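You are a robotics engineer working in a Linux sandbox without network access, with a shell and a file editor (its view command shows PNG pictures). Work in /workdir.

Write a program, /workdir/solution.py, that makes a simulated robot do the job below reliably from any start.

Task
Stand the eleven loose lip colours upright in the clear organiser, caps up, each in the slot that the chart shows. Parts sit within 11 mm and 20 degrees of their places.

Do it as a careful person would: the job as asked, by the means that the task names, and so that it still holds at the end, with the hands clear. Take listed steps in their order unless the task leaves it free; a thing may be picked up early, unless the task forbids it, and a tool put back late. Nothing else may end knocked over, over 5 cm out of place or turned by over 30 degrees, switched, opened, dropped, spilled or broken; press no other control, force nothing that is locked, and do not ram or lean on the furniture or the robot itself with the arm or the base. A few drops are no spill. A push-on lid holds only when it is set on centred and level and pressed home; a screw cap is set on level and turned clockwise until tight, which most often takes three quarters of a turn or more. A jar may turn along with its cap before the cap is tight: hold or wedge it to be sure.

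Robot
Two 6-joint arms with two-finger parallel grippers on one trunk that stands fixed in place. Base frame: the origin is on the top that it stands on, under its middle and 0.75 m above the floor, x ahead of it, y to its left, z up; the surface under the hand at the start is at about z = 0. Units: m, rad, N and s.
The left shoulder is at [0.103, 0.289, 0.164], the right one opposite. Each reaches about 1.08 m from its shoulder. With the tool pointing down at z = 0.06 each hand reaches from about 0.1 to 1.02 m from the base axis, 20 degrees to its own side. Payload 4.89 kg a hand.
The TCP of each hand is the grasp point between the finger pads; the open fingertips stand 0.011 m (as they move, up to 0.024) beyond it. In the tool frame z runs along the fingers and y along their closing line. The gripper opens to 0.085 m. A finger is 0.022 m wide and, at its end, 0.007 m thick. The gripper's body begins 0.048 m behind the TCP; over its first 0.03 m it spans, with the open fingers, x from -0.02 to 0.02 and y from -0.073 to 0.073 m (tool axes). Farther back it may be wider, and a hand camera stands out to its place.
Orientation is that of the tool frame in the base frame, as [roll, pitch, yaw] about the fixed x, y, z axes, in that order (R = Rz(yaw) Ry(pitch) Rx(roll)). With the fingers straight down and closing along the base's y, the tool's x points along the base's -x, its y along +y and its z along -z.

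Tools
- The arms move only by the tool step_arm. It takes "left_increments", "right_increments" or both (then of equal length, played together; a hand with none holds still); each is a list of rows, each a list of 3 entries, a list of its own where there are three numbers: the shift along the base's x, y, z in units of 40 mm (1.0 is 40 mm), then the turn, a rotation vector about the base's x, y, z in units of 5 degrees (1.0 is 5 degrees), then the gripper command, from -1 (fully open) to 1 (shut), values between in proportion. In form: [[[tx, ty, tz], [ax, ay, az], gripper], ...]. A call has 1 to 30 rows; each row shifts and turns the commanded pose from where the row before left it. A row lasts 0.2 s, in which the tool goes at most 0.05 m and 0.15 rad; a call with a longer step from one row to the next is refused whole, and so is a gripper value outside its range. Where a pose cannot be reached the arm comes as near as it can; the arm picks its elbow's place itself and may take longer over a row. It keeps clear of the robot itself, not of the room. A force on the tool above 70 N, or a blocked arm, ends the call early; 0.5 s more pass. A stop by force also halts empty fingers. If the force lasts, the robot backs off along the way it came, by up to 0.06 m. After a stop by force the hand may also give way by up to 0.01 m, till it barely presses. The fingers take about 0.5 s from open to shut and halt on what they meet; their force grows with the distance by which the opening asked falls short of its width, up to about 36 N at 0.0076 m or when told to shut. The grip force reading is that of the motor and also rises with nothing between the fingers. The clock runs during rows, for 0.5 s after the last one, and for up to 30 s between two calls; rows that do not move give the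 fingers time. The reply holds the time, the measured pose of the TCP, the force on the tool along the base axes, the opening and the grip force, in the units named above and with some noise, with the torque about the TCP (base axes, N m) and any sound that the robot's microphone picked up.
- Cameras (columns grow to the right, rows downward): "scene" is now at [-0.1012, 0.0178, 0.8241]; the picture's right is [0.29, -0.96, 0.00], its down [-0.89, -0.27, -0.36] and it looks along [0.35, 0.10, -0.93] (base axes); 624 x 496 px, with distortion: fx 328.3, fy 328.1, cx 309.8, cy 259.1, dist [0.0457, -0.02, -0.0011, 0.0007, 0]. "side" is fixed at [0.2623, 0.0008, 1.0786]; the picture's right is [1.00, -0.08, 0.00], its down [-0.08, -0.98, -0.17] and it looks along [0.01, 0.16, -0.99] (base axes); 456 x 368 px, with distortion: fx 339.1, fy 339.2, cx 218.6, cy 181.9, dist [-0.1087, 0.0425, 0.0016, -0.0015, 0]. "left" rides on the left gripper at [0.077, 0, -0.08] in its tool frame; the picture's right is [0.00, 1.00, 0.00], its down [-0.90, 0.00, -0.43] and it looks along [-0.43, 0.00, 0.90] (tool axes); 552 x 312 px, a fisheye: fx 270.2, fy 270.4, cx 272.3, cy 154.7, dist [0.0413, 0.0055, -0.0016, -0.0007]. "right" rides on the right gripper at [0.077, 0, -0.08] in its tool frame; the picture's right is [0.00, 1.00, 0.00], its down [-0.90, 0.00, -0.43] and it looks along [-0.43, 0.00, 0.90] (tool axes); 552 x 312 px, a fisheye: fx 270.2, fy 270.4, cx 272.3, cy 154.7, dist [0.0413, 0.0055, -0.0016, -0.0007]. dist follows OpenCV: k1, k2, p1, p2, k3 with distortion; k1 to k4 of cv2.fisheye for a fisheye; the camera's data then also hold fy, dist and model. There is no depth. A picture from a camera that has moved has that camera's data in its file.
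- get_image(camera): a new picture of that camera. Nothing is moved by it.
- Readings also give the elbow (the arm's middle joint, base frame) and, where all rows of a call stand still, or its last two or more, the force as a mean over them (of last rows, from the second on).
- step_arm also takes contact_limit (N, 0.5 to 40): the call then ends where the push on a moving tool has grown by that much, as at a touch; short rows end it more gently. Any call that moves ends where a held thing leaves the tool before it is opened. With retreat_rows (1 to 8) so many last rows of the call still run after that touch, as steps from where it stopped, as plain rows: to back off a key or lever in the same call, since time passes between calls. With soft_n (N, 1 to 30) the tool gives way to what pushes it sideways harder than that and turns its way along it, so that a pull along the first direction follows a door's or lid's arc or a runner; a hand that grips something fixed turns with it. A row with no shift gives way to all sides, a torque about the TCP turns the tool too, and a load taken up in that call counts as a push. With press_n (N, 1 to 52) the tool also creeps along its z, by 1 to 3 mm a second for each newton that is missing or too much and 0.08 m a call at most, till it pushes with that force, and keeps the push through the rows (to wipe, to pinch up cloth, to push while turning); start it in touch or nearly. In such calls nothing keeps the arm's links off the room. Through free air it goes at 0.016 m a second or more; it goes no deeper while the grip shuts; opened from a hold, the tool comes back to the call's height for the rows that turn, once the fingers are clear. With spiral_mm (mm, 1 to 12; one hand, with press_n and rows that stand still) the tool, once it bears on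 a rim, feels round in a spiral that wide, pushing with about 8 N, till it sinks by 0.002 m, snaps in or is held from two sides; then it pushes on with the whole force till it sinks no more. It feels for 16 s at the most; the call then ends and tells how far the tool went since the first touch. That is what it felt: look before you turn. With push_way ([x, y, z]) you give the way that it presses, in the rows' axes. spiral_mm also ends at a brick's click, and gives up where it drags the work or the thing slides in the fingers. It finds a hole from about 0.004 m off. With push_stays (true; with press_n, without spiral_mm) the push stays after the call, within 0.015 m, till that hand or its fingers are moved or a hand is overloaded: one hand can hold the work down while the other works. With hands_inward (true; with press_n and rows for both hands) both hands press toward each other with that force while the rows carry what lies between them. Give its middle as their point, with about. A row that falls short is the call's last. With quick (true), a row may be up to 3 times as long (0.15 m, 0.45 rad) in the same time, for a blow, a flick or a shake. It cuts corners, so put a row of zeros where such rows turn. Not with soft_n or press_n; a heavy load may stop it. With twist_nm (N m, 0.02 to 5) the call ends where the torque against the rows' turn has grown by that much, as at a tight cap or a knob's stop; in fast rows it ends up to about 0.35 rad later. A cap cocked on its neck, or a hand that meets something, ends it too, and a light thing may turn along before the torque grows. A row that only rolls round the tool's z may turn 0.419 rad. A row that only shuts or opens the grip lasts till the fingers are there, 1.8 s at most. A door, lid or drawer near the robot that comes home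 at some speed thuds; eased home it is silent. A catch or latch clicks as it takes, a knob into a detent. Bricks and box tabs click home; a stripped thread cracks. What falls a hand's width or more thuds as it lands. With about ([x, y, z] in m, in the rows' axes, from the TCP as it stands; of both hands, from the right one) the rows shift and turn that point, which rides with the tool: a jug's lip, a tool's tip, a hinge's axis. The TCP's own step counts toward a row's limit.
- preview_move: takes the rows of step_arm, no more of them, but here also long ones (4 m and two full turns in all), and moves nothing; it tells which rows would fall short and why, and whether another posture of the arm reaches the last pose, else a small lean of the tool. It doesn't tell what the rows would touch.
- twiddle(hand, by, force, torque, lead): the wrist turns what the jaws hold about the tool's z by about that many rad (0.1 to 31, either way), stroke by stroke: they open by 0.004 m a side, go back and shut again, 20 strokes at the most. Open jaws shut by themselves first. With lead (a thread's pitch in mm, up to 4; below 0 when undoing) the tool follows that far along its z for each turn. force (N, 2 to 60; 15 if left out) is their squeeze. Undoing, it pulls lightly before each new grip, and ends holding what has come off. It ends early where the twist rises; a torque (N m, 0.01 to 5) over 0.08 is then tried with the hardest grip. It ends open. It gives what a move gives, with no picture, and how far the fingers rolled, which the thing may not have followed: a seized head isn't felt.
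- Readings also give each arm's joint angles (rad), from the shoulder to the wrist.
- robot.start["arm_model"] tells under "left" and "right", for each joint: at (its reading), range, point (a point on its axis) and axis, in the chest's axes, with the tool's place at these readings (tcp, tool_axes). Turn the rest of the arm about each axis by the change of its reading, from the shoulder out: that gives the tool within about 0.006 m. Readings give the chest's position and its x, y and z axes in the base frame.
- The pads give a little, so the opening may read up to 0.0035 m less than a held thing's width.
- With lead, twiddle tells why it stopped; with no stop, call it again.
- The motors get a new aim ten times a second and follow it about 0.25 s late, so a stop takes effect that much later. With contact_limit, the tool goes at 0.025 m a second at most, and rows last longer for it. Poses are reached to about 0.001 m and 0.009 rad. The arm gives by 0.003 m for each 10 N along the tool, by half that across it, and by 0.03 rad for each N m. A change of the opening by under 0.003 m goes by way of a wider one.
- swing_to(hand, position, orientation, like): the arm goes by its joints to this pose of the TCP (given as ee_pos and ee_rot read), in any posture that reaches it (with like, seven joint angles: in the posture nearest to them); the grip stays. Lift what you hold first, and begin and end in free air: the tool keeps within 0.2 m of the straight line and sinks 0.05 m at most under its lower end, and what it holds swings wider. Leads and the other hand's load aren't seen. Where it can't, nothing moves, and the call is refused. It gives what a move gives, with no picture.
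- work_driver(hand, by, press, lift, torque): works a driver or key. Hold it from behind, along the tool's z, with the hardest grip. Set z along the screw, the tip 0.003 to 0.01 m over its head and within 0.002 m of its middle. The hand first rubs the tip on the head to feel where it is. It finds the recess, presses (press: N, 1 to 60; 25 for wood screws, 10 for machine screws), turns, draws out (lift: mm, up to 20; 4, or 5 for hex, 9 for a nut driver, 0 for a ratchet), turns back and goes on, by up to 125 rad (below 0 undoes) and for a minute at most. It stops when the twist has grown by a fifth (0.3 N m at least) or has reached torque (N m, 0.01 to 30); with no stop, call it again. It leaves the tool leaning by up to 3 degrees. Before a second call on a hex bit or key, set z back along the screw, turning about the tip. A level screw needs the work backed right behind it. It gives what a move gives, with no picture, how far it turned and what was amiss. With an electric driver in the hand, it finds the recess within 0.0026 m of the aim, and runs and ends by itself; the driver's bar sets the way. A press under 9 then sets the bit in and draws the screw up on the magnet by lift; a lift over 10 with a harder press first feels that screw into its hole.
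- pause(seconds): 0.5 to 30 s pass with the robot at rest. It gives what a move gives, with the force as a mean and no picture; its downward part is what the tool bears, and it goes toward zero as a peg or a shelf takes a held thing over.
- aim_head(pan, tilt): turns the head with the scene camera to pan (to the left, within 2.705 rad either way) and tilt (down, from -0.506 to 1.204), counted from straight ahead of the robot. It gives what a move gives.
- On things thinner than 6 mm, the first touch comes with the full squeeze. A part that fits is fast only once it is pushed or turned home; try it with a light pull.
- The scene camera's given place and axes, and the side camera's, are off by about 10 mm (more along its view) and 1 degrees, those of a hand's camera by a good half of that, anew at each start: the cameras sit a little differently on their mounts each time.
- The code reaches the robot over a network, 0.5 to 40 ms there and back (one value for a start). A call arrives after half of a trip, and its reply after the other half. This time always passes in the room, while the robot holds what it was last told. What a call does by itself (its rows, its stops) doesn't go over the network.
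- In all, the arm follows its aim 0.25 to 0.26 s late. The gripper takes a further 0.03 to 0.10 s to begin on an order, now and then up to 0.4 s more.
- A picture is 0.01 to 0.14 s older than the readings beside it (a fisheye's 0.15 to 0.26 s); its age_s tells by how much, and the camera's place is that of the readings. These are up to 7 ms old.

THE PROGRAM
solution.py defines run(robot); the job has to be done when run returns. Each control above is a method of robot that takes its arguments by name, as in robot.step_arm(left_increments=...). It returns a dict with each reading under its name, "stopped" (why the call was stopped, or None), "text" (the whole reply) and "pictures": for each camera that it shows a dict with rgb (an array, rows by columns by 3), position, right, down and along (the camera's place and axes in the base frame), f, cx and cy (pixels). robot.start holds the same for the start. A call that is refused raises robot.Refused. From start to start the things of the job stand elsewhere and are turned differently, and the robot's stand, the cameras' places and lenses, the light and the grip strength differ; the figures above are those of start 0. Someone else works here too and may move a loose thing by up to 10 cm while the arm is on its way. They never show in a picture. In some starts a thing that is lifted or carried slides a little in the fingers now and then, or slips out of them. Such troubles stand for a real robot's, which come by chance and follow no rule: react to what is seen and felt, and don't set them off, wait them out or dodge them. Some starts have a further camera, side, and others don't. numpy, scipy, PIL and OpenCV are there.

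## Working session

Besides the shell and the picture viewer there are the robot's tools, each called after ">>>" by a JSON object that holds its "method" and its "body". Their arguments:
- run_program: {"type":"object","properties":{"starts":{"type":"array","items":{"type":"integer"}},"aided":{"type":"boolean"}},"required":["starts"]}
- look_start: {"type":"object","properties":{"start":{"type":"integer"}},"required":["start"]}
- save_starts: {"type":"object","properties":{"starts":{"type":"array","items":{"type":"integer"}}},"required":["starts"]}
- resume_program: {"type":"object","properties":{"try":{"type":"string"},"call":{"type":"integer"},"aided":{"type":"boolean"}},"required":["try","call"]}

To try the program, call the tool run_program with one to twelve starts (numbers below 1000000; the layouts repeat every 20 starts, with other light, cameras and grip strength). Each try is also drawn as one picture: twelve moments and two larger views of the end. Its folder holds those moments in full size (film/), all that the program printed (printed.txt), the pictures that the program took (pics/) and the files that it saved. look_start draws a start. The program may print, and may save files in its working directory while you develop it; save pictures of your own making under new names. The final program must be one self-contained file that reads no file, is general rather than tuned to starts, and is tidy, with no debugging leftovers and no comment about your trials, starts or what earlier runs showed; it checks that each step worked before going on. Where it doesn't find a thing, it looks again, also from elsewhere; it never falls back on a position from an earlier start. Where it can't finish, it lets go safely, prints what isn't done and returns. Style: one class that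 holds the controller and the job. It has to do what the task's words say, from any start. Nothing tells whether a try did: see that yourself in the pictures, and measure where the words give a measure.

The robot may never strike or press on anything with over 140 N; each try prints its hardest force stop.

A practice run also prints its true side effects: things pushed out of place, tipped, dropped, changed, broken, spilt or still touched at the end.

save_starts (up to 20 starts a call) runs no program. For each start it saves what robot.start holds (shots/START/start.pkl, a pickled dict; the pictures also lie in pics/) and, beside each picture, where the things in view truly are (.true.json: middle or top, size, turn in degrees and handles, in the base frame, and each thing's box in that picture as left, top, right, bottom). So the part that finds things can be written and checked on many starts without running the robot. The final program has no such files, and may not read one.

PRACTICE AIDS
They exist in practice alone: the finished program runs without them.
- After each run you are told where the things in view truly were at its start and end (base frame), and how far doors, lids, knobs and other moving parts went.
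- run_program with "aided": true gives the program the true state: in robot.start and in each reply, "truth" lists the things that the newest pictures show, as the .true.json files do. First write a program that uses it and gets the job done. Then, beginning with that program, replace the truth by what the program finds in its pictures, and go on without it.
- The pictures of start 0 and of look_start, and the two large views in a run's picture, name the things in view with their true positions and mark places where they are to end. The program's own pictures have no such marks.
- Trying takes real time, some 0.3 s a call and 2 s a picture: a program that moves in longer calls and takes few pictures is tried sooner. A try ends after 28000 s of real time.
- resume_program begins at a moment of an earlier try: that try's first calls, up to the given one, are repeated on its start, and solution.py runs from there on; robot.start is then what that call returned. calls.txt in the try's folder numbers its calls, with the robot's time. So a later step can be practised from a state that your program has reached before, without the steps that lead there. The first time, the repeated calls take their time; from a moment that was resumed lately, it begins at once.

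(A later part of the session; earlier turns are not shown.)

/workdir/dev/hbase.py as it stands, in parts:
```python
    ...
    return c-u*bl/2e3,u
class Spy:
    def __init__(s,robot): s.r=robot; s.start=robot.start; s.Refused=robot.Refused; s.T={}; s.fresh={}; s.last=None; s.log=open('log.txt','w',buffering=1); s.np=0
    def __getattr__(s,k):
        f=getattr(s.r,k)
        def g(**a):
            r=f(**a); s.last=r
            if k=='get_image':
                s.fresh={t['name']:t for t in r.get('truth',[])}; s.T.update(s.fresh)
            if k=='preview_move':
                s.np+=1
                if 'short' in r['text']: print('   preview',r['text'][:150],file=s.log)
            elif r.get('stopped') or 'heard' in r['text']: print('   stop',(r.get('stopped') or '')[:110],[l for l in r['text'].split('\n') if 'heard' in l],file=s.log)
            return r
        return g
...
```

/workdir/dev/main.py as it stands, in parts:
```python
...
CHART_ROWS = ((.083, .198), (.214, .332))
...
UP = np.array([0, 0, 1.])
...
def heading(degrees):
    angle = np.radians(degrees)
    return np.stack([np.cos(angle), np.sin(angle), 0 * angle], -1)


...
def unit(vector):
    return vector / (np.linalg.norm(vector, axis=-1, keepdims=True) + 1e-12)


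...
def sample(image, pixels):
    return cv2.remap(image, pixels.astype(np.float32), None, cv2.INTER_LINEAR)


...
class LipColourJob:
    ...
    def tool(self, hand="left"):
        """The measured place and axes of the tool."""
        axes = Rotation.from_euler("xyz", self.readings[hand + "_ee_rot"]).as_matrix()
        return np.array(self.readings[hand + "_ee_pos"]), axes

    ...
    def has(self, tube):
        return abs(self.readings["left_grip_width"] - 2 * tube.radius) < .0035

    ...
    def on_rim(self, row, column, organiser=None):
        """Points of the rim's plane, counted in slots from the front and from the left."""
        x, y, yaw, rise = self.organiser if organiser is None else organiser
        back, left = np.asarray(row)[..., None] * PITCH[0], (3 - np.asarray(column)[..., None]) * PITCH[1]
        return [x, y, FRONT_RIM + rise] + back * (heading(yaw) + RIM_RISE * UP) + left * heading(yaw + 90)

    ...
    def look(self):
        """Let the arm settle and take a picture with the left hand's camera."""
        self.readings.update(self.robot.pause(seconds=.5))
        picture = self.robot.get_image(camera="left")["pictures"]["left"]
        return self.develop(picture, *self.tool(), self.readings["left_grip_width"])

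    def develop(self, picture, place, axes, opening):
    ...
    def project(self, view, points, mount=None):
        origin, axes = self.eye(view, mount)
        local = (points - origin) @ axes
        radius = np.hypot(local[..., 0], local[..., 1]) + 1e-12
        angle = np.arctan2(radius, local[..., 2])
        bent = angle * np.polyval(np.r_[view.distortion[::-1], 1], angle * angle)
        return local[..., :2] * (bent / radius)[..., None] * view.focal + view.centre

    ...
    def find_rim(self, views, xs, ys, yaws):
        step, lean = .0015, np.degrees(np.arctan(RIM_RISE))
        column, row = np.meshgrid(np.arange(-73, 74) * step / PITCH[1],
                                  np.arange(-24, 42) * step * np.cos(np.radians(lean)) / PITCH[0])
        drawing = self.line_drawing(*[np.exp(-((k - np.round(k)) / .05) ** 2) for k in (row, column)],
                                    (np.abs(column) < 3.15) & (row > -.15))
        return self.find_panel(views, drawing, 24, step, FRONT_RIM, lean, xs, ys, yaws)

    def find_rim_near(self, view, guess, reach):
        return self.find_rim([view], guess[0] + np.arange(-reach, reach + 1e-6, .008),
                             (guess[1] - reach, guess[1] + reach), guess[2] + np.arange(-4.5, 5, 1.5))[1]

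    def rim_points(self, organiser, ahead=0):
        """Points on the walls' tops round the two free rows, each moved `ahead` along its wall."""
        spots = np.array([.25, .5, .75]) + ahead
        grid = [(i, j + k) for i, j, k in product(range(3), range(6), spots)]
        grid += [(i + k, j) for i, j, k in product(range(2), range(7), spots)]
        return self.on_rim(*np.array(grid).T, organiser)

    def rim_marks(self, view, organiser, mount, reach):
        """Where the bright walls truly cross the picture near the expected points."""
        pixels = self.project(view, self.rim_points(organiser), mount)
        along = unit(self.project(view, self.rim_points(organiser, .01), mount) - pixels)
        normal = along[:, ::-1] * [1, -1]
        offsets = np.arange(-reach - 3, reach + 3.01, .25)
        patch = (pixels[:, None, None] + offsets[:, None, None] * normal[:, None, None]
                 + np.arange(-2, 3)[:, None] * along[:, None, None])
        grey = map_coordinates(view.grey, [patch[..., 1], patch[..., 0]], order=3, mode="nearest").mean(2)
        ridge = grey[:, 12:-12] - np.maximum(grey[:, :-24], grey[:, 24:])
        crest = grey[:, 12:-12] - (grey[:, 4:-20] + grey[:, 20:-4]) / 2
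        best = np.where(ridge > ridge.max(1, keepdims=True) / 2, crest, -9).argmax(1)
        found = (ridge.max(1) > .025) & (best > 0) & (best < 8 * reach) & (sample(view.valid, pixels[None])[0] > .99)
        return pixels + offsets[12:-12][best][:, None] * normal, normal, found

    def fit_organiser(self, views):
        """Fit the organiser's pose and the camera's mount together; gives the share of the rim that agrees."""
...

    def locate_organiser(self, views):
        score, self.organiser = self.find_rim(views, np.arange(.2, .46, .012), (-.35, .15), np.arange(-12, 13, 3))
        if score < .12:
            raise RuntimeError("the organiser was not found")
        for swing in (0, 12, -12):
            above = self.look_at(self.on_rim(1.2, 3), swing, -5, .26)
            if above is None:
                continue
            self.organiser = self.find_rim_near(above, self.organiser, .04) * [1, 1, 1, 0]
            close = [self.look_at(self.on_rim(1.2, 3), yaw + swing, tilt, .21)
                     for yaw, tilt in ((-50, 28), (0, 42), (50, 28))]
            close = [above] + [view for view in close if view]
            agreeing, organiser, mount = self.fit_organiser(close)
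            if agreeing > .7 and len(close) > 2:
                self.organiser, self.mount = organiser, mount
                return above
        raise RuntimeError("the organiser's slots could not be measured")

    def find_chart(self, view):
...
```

View /workdir/tmp/a.png

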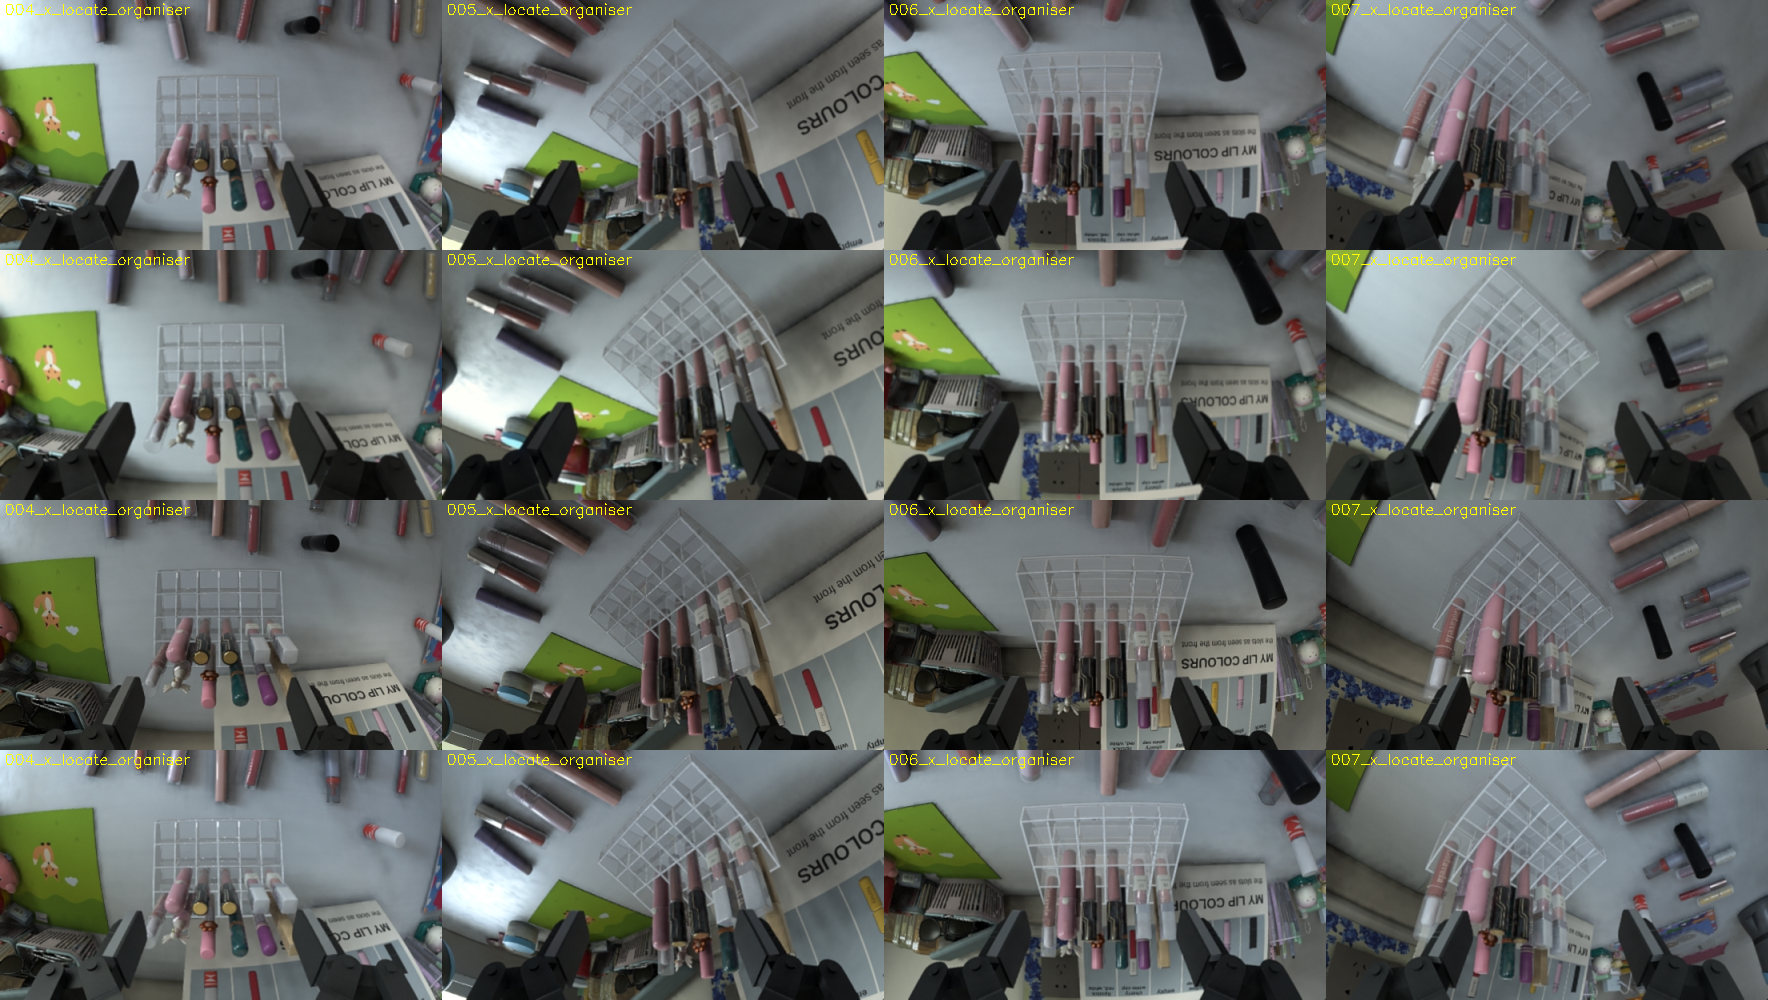

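```bash
cd /workdir && cat > off.py <<'E'
import sys,pickle,glob,time,re
src=open('/workdir/dev/main.py').read()
hb=open('/workdir/dev/hbase.py').read()
exec(src); exec(hb[:hb.index('class Spy')])
NS=SimpleNamespace
START=pickle.load(open('/workdir/shots/0/start.pkl','rb'))
def job(cls=None):
    return (cls or LipColourJob)(NS(start=START))
def load(j,f):
    r=pickle.load(open(f,'rb')); j.readings.update(r['state'])
    v=j.develop(r['pictures']['left'],*j.tool(),j.readings['left_grip_width']); v.rgb=r['pictures']['left']['rgb']; v.T={t['name']:t for t in r.get('truth',[])}; v.job=r.get('job'); v.f=f
    return v
def files(d,pat=''): return sorted(glob.glob(f'{d}/*{pat}*.pkl'))
GOOD=sorted(glob.glob('/workdir/runs/014_*')+glob.glob('/workdir/runs/015_*'))
E
cat > t.py <<'E'
from off import *
for d in GOOD:
    j=job(); V=[load(j,f) for f in files(d)[:7]]; t=time.time()
    sc,j.organiser=j.find_rim(V[:3], np.arange(.2, .46, .012), (-.35, .15), np.arange(-12, 13, 3)); a=j.organiser
    j.organiser = j.find_rim_near(V[3], j.organiser, .04) * [1, 1, 1, 0]; b=j.organiser
    ag,o,m=j.fit_organiser(V[3:7]); out=[]
    for dr,dc in ((0,0),(0,1),(0,-1),(1,0),(-1,0)):
        oo=np.r_[j.on_rim(dr,3+dc,o)[:2],o[2],0]
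        n=0
        for v in V[3:7]:
            px,nm,fd=j.rim_marks(v,oo,m,2); n+=(fd&(np.abs(((j.project(v,j.rim_points(oo),m)-px)*nm).sum(1))<.8)).mean()/4
        out.append(round(n,2))
    print(d[-8:],'%.2f'%sc,a.round(3),b.round(3),'%.2f'%ag,o.round(4),out,'%.1f'%(time.time()-t))
E
python t.py
```

```text
_start16 0.51 [ 0.334 -0.113  0.    -0.01 ] [ 0.335 -0.114  1.5   -0.   ] 0.95 [ 0.3364 -0.1151  0.5067  0.    ] [np.float64(0.95), np.float64(0.8), np.float64(0.82), np.float64(0.09), np.float64(0.03)] 10.5
_start17 0.50 [ 0.282 -0.118  0.     0.004] [ 0.283 -0.118  0.     0.   ] 0.99 [ 0.286  -0.1153  0.6729  0.    ] [np.float64(0.99), np.float64(0.84), np.float64(0.84), np.float64(0.07), np.float64(0.06)] 9.1
_start22 0.53 [ 0.344 -0.112  0.     0.006] [ 0.344 -0.112  0.     0.   ] 0.99 [ 0.3362 -0.1157  0.8172  0.    ] [np.float64(0.99), np.float64(0.84), np.float64(0.84), np.float64(0.08), np.float64(0.04)] 8.8
_start23 0.45 [ 0.279 -0.116  0.    -0.003] [ 0.281 -0.116  0.    -0.   ] 0.98 [ 0.2866 -0.1155  0.783   0.    ] [np.float64(0.98), np.float64(0.83), np.float64(0.83), np.float64(0.08), np.float64(0.03)] 10.8
_start24 0.29 [ 0.324 -0.122  0.     0.002] [ 0.325 -0.121  0.     0.   ] 0.81 [ 0.336  -0.1156  0.4181  0.    ] [np.float64(0.81), np.float64(0.68), np.float64(0.71), np.float64(0.09), np.float64(0.04)] 11.4
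_start26 0.42 [ 0.34  -0.112  0.    -0.002] [ 0.34 -0.11  0.    0.  ] 0.94 [ 0.3364 -0.1156  0.4586  0.    ] [np.float64(0.94), np.float64(0.8), np.float64(0.82), np.float64(0.07), np.float64(0.05)] 10.7
_start27 0.41 [ 0.338 -0.12   0.     0.008] [ 0.334 -0.119  1.5    0.   ] 1.00 [ 0.3361 -0.1154  0.9277  0.    ] [np.float64(1.0), np.float64(0.84), np.float64(0.84), np.float64(0.07), np.float64(0.06)] 11.0
_start28 0.44 [ 0.337 -0.164  0.    -0.003] [ 0.336 -0.166  1.5   -0.   ] 0.94 [ 0.3363 -0.1657  0.2104  0.    ] [np.float64(0.94), np.float64(0.8), np.float64(0.79), np.float64(0.08), np.float64(0.03)] 11.3
_start29 0.25 [ 0.331 -0.174  0.    -0.001] [ 0.334 -0.146  0.    -0.   ] 0.71 [ 0.3359 -0.1401  0.4327  0.    ] [np.float64(0.71), np.float64(0.78), np.float64(0.6), np.float64(0.07), np.float64(0.03)] 10.4
_start30 0.46 [ 0.345 -0.118  0.     0.001] [ 0.347 -0.118  1.5   -0.   ] 0.92 [ 0.3364 -0.1159  1.0318  0.    ] [np.float64(0.92), np.float64(0.78), np.float64(0.8), np.float64(0.08), np.float64(0.05)] 11.2
```

```bash
cd /workdir && cat > t.py <<'E'
from off import *
ims=[]
for d,o in (('runs/015_start29',[.3359,-.1660,.43,0]),('runs/015_start24',[.336,-.1156,.42,0])):
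    j=job(); V=[load(j,f) for f in files(d)[:7]]; j.organiser=np.array(o); ag,o,m=j.fit_organiser(V[3:7]); print(ag,o,m)
    row=[]
    for v in V[3:7]:
        px,nm,fd=j.rim_marks(v,o,m,2); p=j.project(v,j.rim_points(o),m); ok=fd&(np.abs(((p-px)*nm).sum(1))<.8)
        im=cv2.resize(v.rgb[:,:,::-1],None,fx=2,fy=2,interpolation=cv2.INTER_CUBIC)
        for q,k in zip(p,ok):
            if not k: cv2.circle(im,tuple((q*2+.5).astype(int)),3,(0,0,255),1)
        c=(p.mean(0)*2).astype(int); row.append(im[30:430,c[0]-235:c[0]+235])
    ims.append(np.hstack(row))
cv2.imwrite('tmp/a.png',np.vstack(ims))
E
python t.py
```

```text
0.7786458333333334 [ 0.33609215 -0.16617536  0.40345012  0.        ] [ 0.00328678  0.00026987 -0.00652937 -0.01160048  0.01220715  0.00324441]
0.8046875 [ 0.3360529  -0.11559601  0.45468144  0.        ] [ 0.00224315  0.00819802  0.00250124 -0.00953596  0.01077799  0.00432885]
```

View /workdir/tmp/a.png

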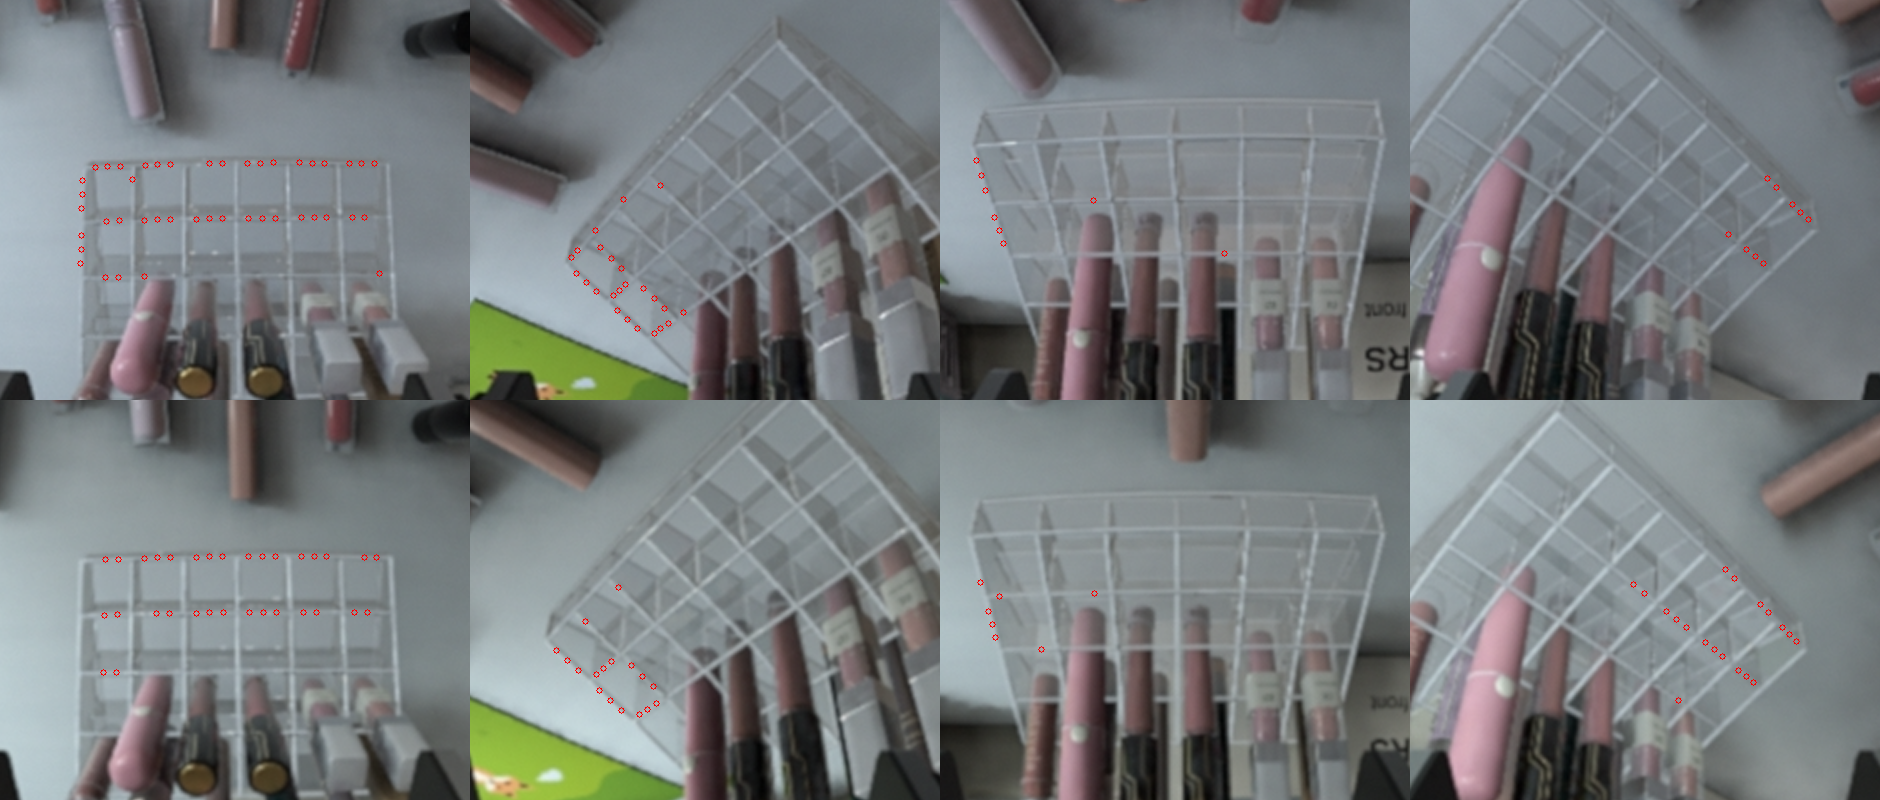

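```bash
cd /workdir && python - <<'E'
s=open('dev/main.py').read()
old=s[s.index("    def rim_marks(self"):s.index("    def locate_organiser(self")]
new='''    def rim_profiles(self, view, organiser, mount, reach):
        """The brightness across the expected walls, in quarter pixels, and how sharply it bends."""
        pixels = self.project(view, self.rim_points(organiser), mount)
        along = unit(self.project(view, self.rim_points(organiser, .01), mount) - pixels)
        normal = along[:, ::-1] * [1, -1]
        patch = (pixels[:, None, None] + np.arange(-reach - 3, reach + 3.01, .25)[:, None, None] * normal[:, None, None]
                 + np.arange(-2, 3)[:, None] * along[:, None, None])
        grey = map_coordinates(view.grey, [patch[..., 1], patch[..., 0]], order=3, mode="nearest").mean(2)
        return pixels, normal, grey, grey[:, 12:-12] - (grey[:, 4:-20] + grey[:, 20:-4]) / 2

    def rim_marks(self, view, organiser, mount, reach):
        """Where the bright walls truly cross the picture near the expected points."""
        pixels, normal, grey, bend = self.rim_profiles(view, organiser, mount, reach)
        ridge = grey[:, 12:-12] - np.maximum(grey[:, :-24], grey[:, 24:])
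        best = np.where(ridge > ridge.max(1, keepdims=True) / 2, bend, -9).argmax(1)
        found = (ridge.max(1) > .025) & (best > 0) & (best < 8 * reach) & (sample(view.valid, pixels[None])[0] > .99)
        return pixels + (best / 4 - reach)[:, None] * normal, normal, found

    def best_columns(self, views, organiser, mount):
        """The grid also fits when it is whole columns off: take the shift that has walls all over."""
        choices = [np.r_[self.on_rim(0, column, organiser)[:2], organiser[2:]] for column in range(1, 6)]
        walls = [np.mean([np.minimum(np.abs(self.rim_profiles(view, choice, mount, 1)[3]).max(1), .04)
                          for view in views]) for choice in choices]
        self.walls = np.array(walls) / .04
        return choices[np.argmax(walls)]

    def fit_organiser(self, views):
        """Fit the organiser's pose and the camera's mount together; gives the share of the rim that agrees."""
        marks = [self.rim_marks(view, self.find_rim_near(view, self.organiser, .016), self.mount, 4) for view in views]

        def errors(x):
            points = self.rim_points(np.r_[x[:3], 0])
            return np.concatenate([((self.project(view, points, x[3:]) - pixels) * normal).sum(1)[found]
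                                   for view, (pixels, normal, found) in zip(views, marks)] + [x[3:] / .02])

        x = np.r_[self.organiser[:3], self.mount]
        for loss, reach in (("soft_l1", 4), ("soft_l1", 3), ("cauchy", 2), ("cauchy", 2), ("cauchy", 2)):
            x = least_squares(errors, x, loss=loss, f_scale=.4, x_scale=[1, 1, 500, 1, 1, 1, 5, 5, 5]).x
            x[:3] = self.best_columns(views, np.r_[x[:3], 0], x[3:])[:3]
            marks = [self.rim_marks(view, np.r_[x[:3], 0], x[3:], reach) for view in views]
        agreeing = (np.abs(errors(x)[:-6]) < .8).sum() / sum(len(found) for _, _, found in marks)
        return agreeing, np.r_[x[:3], 0], x[3:]

'''
s=s.replace(old,new)
open('dev/main.py','w').write(s)
E
cat > t.py <<'E'
from off import *
cal={}
for d in GOOD:
    j=job(); V=[load(j,f) for f in files(d)[:7]]; t=time.time()
    sc,j.organiser=j.find_rim(V[:3], np.arange(.2, .46, .012), (-.35, .15), np.arange(-12, 13, 3)); a=j.organiser
    j.organiser = j.find_rim_near(V[3], j.organiser, .04) * [1, 1, 1, 0]; b=j.organiser
    ag,o,m=j.fit_organiser(V[3:7]); cal[d]=(o,m,j.desk_tint)
    print(d[-8:],'%.2f'%sc,'%.2f'%ag,o.round(4),j.walls.round(3),'%.1f'%(time.time()-t))
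pickle.dump(cal,open('tmp/cal2.pk','wb'))
E
python t.py
```

```text
_start16 0.51 0.95 [ 0.3364 -0.1151  0.5067  0.    ] [0.741 0.867 1.    0.856 0.73 ] 11.9
_start17 0.50 0.99 [ 0.286  -0.1153  0.6729  0.    ] [0.747 0.871 1.    0.858 0.737] 12.4
_start22 0.53 0.99 [ 0.3362 -0.1157  0.8172  0.    ] [0.723 0.863 1.    0.859 0.739] 11.5
_start23 0.45 0.98 [ 0.2866 -0.1155  0.783   0.    ] [0.717 0.86  1.    0.857 0.731] 9.9
_start24 0.29 0.81 [ 0.336  -0.1156  0.4181  0.    ] [0.717 0.857 0.988 0.844 0.72 ] 10.6
_start26 0.42 0.94 [ 0.3364 -0.1156  0.4586  0.    ] [0.728 0.869 0.998 0.855 0.737] 10.6
_start27 0.41 1.00 [ 0.3361 -0.1154  0.9277  0.    ] [0.732 0.867 1.    0.862 0.744] 11.0
_start28 0.44 0.94 [ 0.3363 -0.1657  0.2104  0.    ] [0.727 0.865 0.999 0.855 0.728] 11.4
_start29 0.25 0.78 [ 0.3361 -0.1661  0.3864  0.    ] [0.716 0.847 0.973 0.836 0.718] 11.0
_start30 0.46 0.92 [ 0.3364 -0.1159  1.0318  0.    ] [0.723 0.862 1.    0.86  0.742] 11.5
```

```bash
cd /workdir && cat >> off.py <<'E'
CAL=pickle.load(open('/workdir/tmp/cal2.pk','rb'))
def ready(d,cls=None):
    j=job(cls); d=d if d.startswith('/') else '/workdir/'+d
    if d in CAL: j.organiser,j.mount,j.desk_tint=CAL[d]
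    return j
E
cat > t.py <<'E'
from off import *
# triangulate chart features between views to get plane
from scipy.optimize import minimize
ims=[]
for d in GOOD:
    j=ready(d); V=[load(j,f) for f in files(d)[7:9]]+[load(j,files(d)[9])]
    sc,c=j.find_chart(V[1])
    def rect(v,x,y,yaw,lean,step=.001):
        a,b=np.meshgrid(np.arange(.19,-.19,-step),np.arange(.37,-.02,-step))
        P=[x,y,0]+a[...,None]*heading(yaw+90)+b[...,None]*(heading(yaw)*np.cos(np.radians(lean))+UP*np.sin(np.radians(lean)))
        px=j.project(v,P); g=sample(v.grey,px); ok=sample(v.valid,px)*(abs(a)<.15)
        return cv2.GaussianBlur(g,(0,0),1.5)-cv2.GaussianBlur(g,(0,0),6),ok,px
    def cost(p):
        R=[rect(v,p[0]/1e3,c[1],p[1],p[2],.002) for v in V]; t=0
        for a,b in ((0,1),(0,2),(1,2)):
            w=R[a][1]*R[b][1]; t+=(R[a][0]*R[b][0]*w).sum()/np.sqrt((R[a][0]**2*w).sum()*(R[b][0]**2*w).sum()+1e-9)
        return -t
    r=minimize(cost,[c[0]*1e3,c[2],71],method='Powell',options=dict(xtol=.02,ftol=1e-4)); print(d[-7:],c.round(4),r.x.round(1),r.fun.round(2),flush=True)
    ims.append(sample(V[1].rgb,rect(V[1],r.x[0]/1e3,c[1],r.x[1],r.x[2])[2])[...,::-1])
cv2.imwrite('tmp/a.png',np.vstack([np.hstack(ims[:5]),np.hstack(ims[5:])]))
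E
python t.py
```

```text
start16 [0.4616 0.047  2.     0.0113] [496.8  13.5  74. ] -1.6
start17 [0.4311 0.049  4.     0.0076] [429.6 -20.8  56.2] -2.11
start22 [0.4806 0.0704 2.     0.0113] [481.6   6.8  68.8] -1.43
start23 [0.4248 0.0405 0.     0.0095] [425.9  56.5  68.1] -1.46
start24 [ 0.4728  0.0423 -2.      0.0095] [473.7  -2.   70.8] -2.13
start26 [0.4833 0.0744 0.     0.0057] [433.5  -3.2  57.8] -1.51
start27 [ 0.4689  0.0525 -2.      0.0113] [473.4  -1.1  71.8] -1.22
start28 [ 0.4735 -0.0995  2.      0.0076] [475.7  -7.   72.7] -0.37
start29 [ 0.471  -0.0295  6.      0.0095] [470.1  13.7  67.7] -0.72
start30 [0.4862 0.0403 2.     0.0095] [486.1   2.6  70.2] -1.15
```

View /workdir/tmp/a.png

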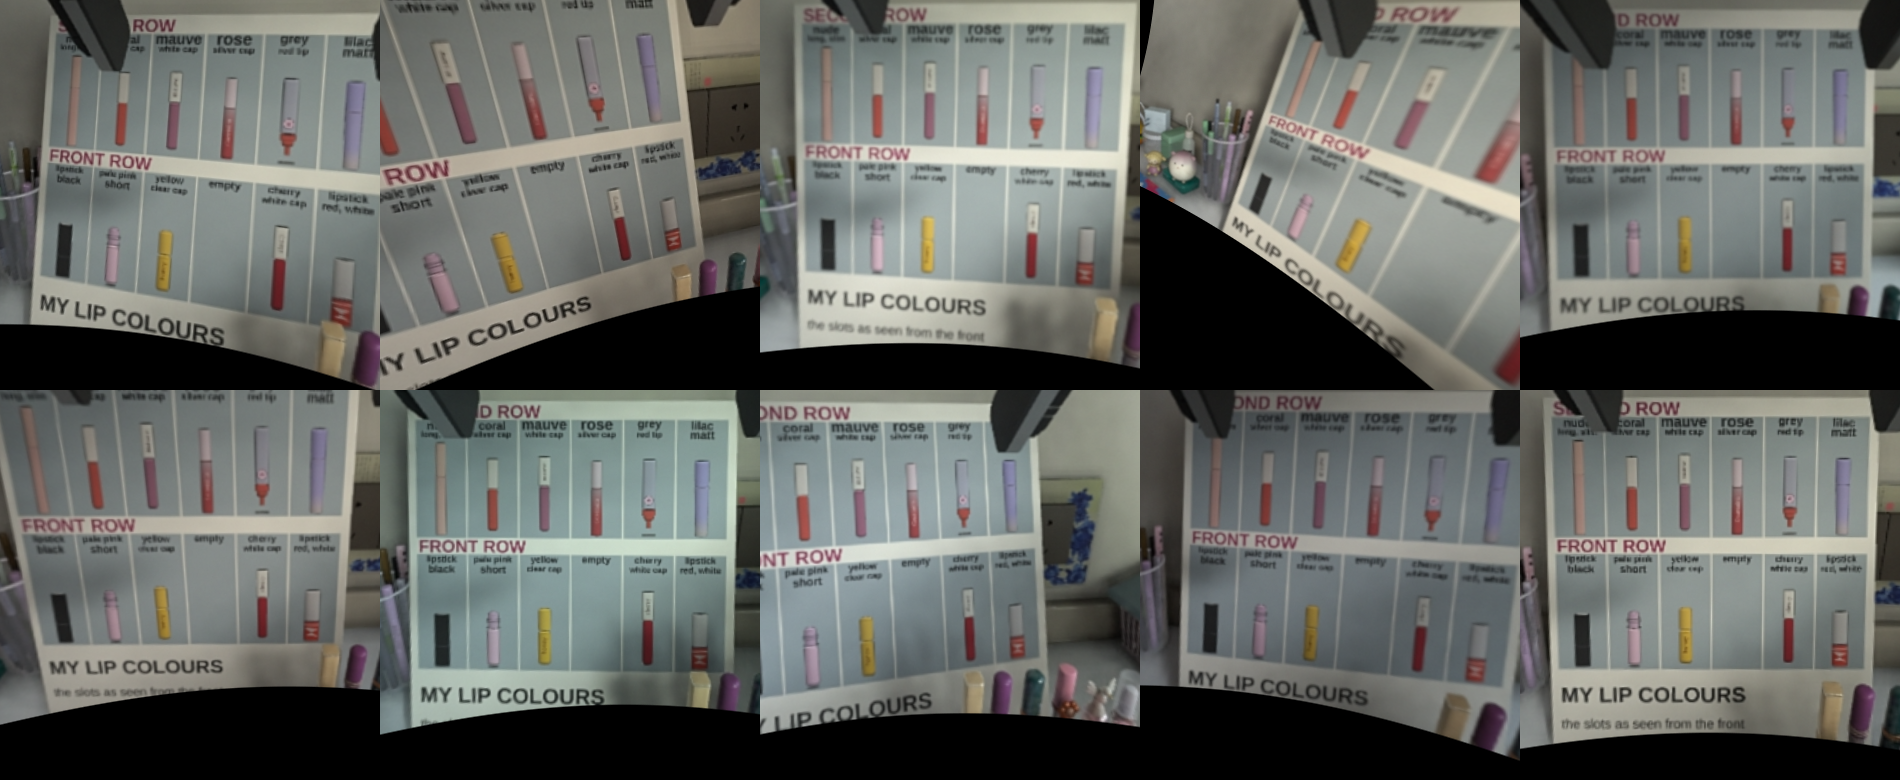

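```bash
cd /workdir && sed -i 's/^CHART_ROWS = .*/CHART_ROWS = ((.093, .208), (.224, .342))/' dev/main.py && cat > t.py <<'E'
from off import *
np.set_printoptions(linewidth=200,precision=2,suppress=True)
ims=[]; prof=[]
for d in GOOD:
  j=ready(d)
  for f in files(d)[7:9]:
    v=load(j,f); sc,c=j.find_chart(v)
    a,b=np.meshgrid(np.arange(.19,-.19,-.001),np.arange(.37,.06,-.001))
    P=[c[0],c[1],c[3]]+a[...,None]*heading(c[2]+90)+b[...,None]*(heading(c[2])*np.cos(np.radians(71))+UP*np.sin(np.radians(71)))
    im=sample(v.rgb,j.project(v,P))[...,::-1].copy()
    for r in CHART_ROWS:
        for k in range(6): cv2.rectangle(im,(int(190+(k-3)*51.7),int(370-r[0]*1e3)),(int(190+(k-2)*51.7),int(370-r[1]*1e3)),(0,255,0),1)
    ims.append(im); print(d[-7:],round(sc,2),c.round(4))
cv2.imwrite('tmp/a.png',np.vstack([np.hstack(ims[k:k+5]) for k in range(0,20,5)]))
E
python t.py
```

```text
start16 0.49 [ 0.46  0.1   2.   -0.  ]
start16 0.51 [0.46 0.05 2.   0.  ]
start17 0.52 [ 0.43  0.05  2.   -0.  ]
start17 0.51 [ 0.43  0.05  4.   -0.  ]
start22 0.56 [0.48 0.07 2.   0.  ]
start22 0.55 [0.48 0.07 2.   0.  ]
start23 0.51 [0.42 0.04 0.   0.  ]
start23 0.53 [0.42 0.04 0.   0.  ]
start24 0.53 [ 0.47  0.04 -2.    0.  ]
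start24 0.52 [ 0.47  0.04 -2.    0.  ]
start26 0.51 [ 0.48  0.07 -2.   -0.  ]
start26 0.5 [ 0.48  0.07  0.   -0.  ]
start27 0.53 [ 0.47  0.05 -2.    0.  ]
start27 0.54 [ 0.47  0.05 -2.    0.  ]
start28 0.5 [ 0.47 -0.05  2.   -0.  ]
start28 0.49 [ 0.47 -0.1   2.   -0.  ]
start29 0.49 [ 0.48 -0.08  2.   -0.  ]
start29 0.49 [ 0.47 -0.03  6.    0.  ]
start30 0.54 [0.48 0.04 2.   0.  ]
start30 0.53 [0.48 0.04 2.   0.  ]
```

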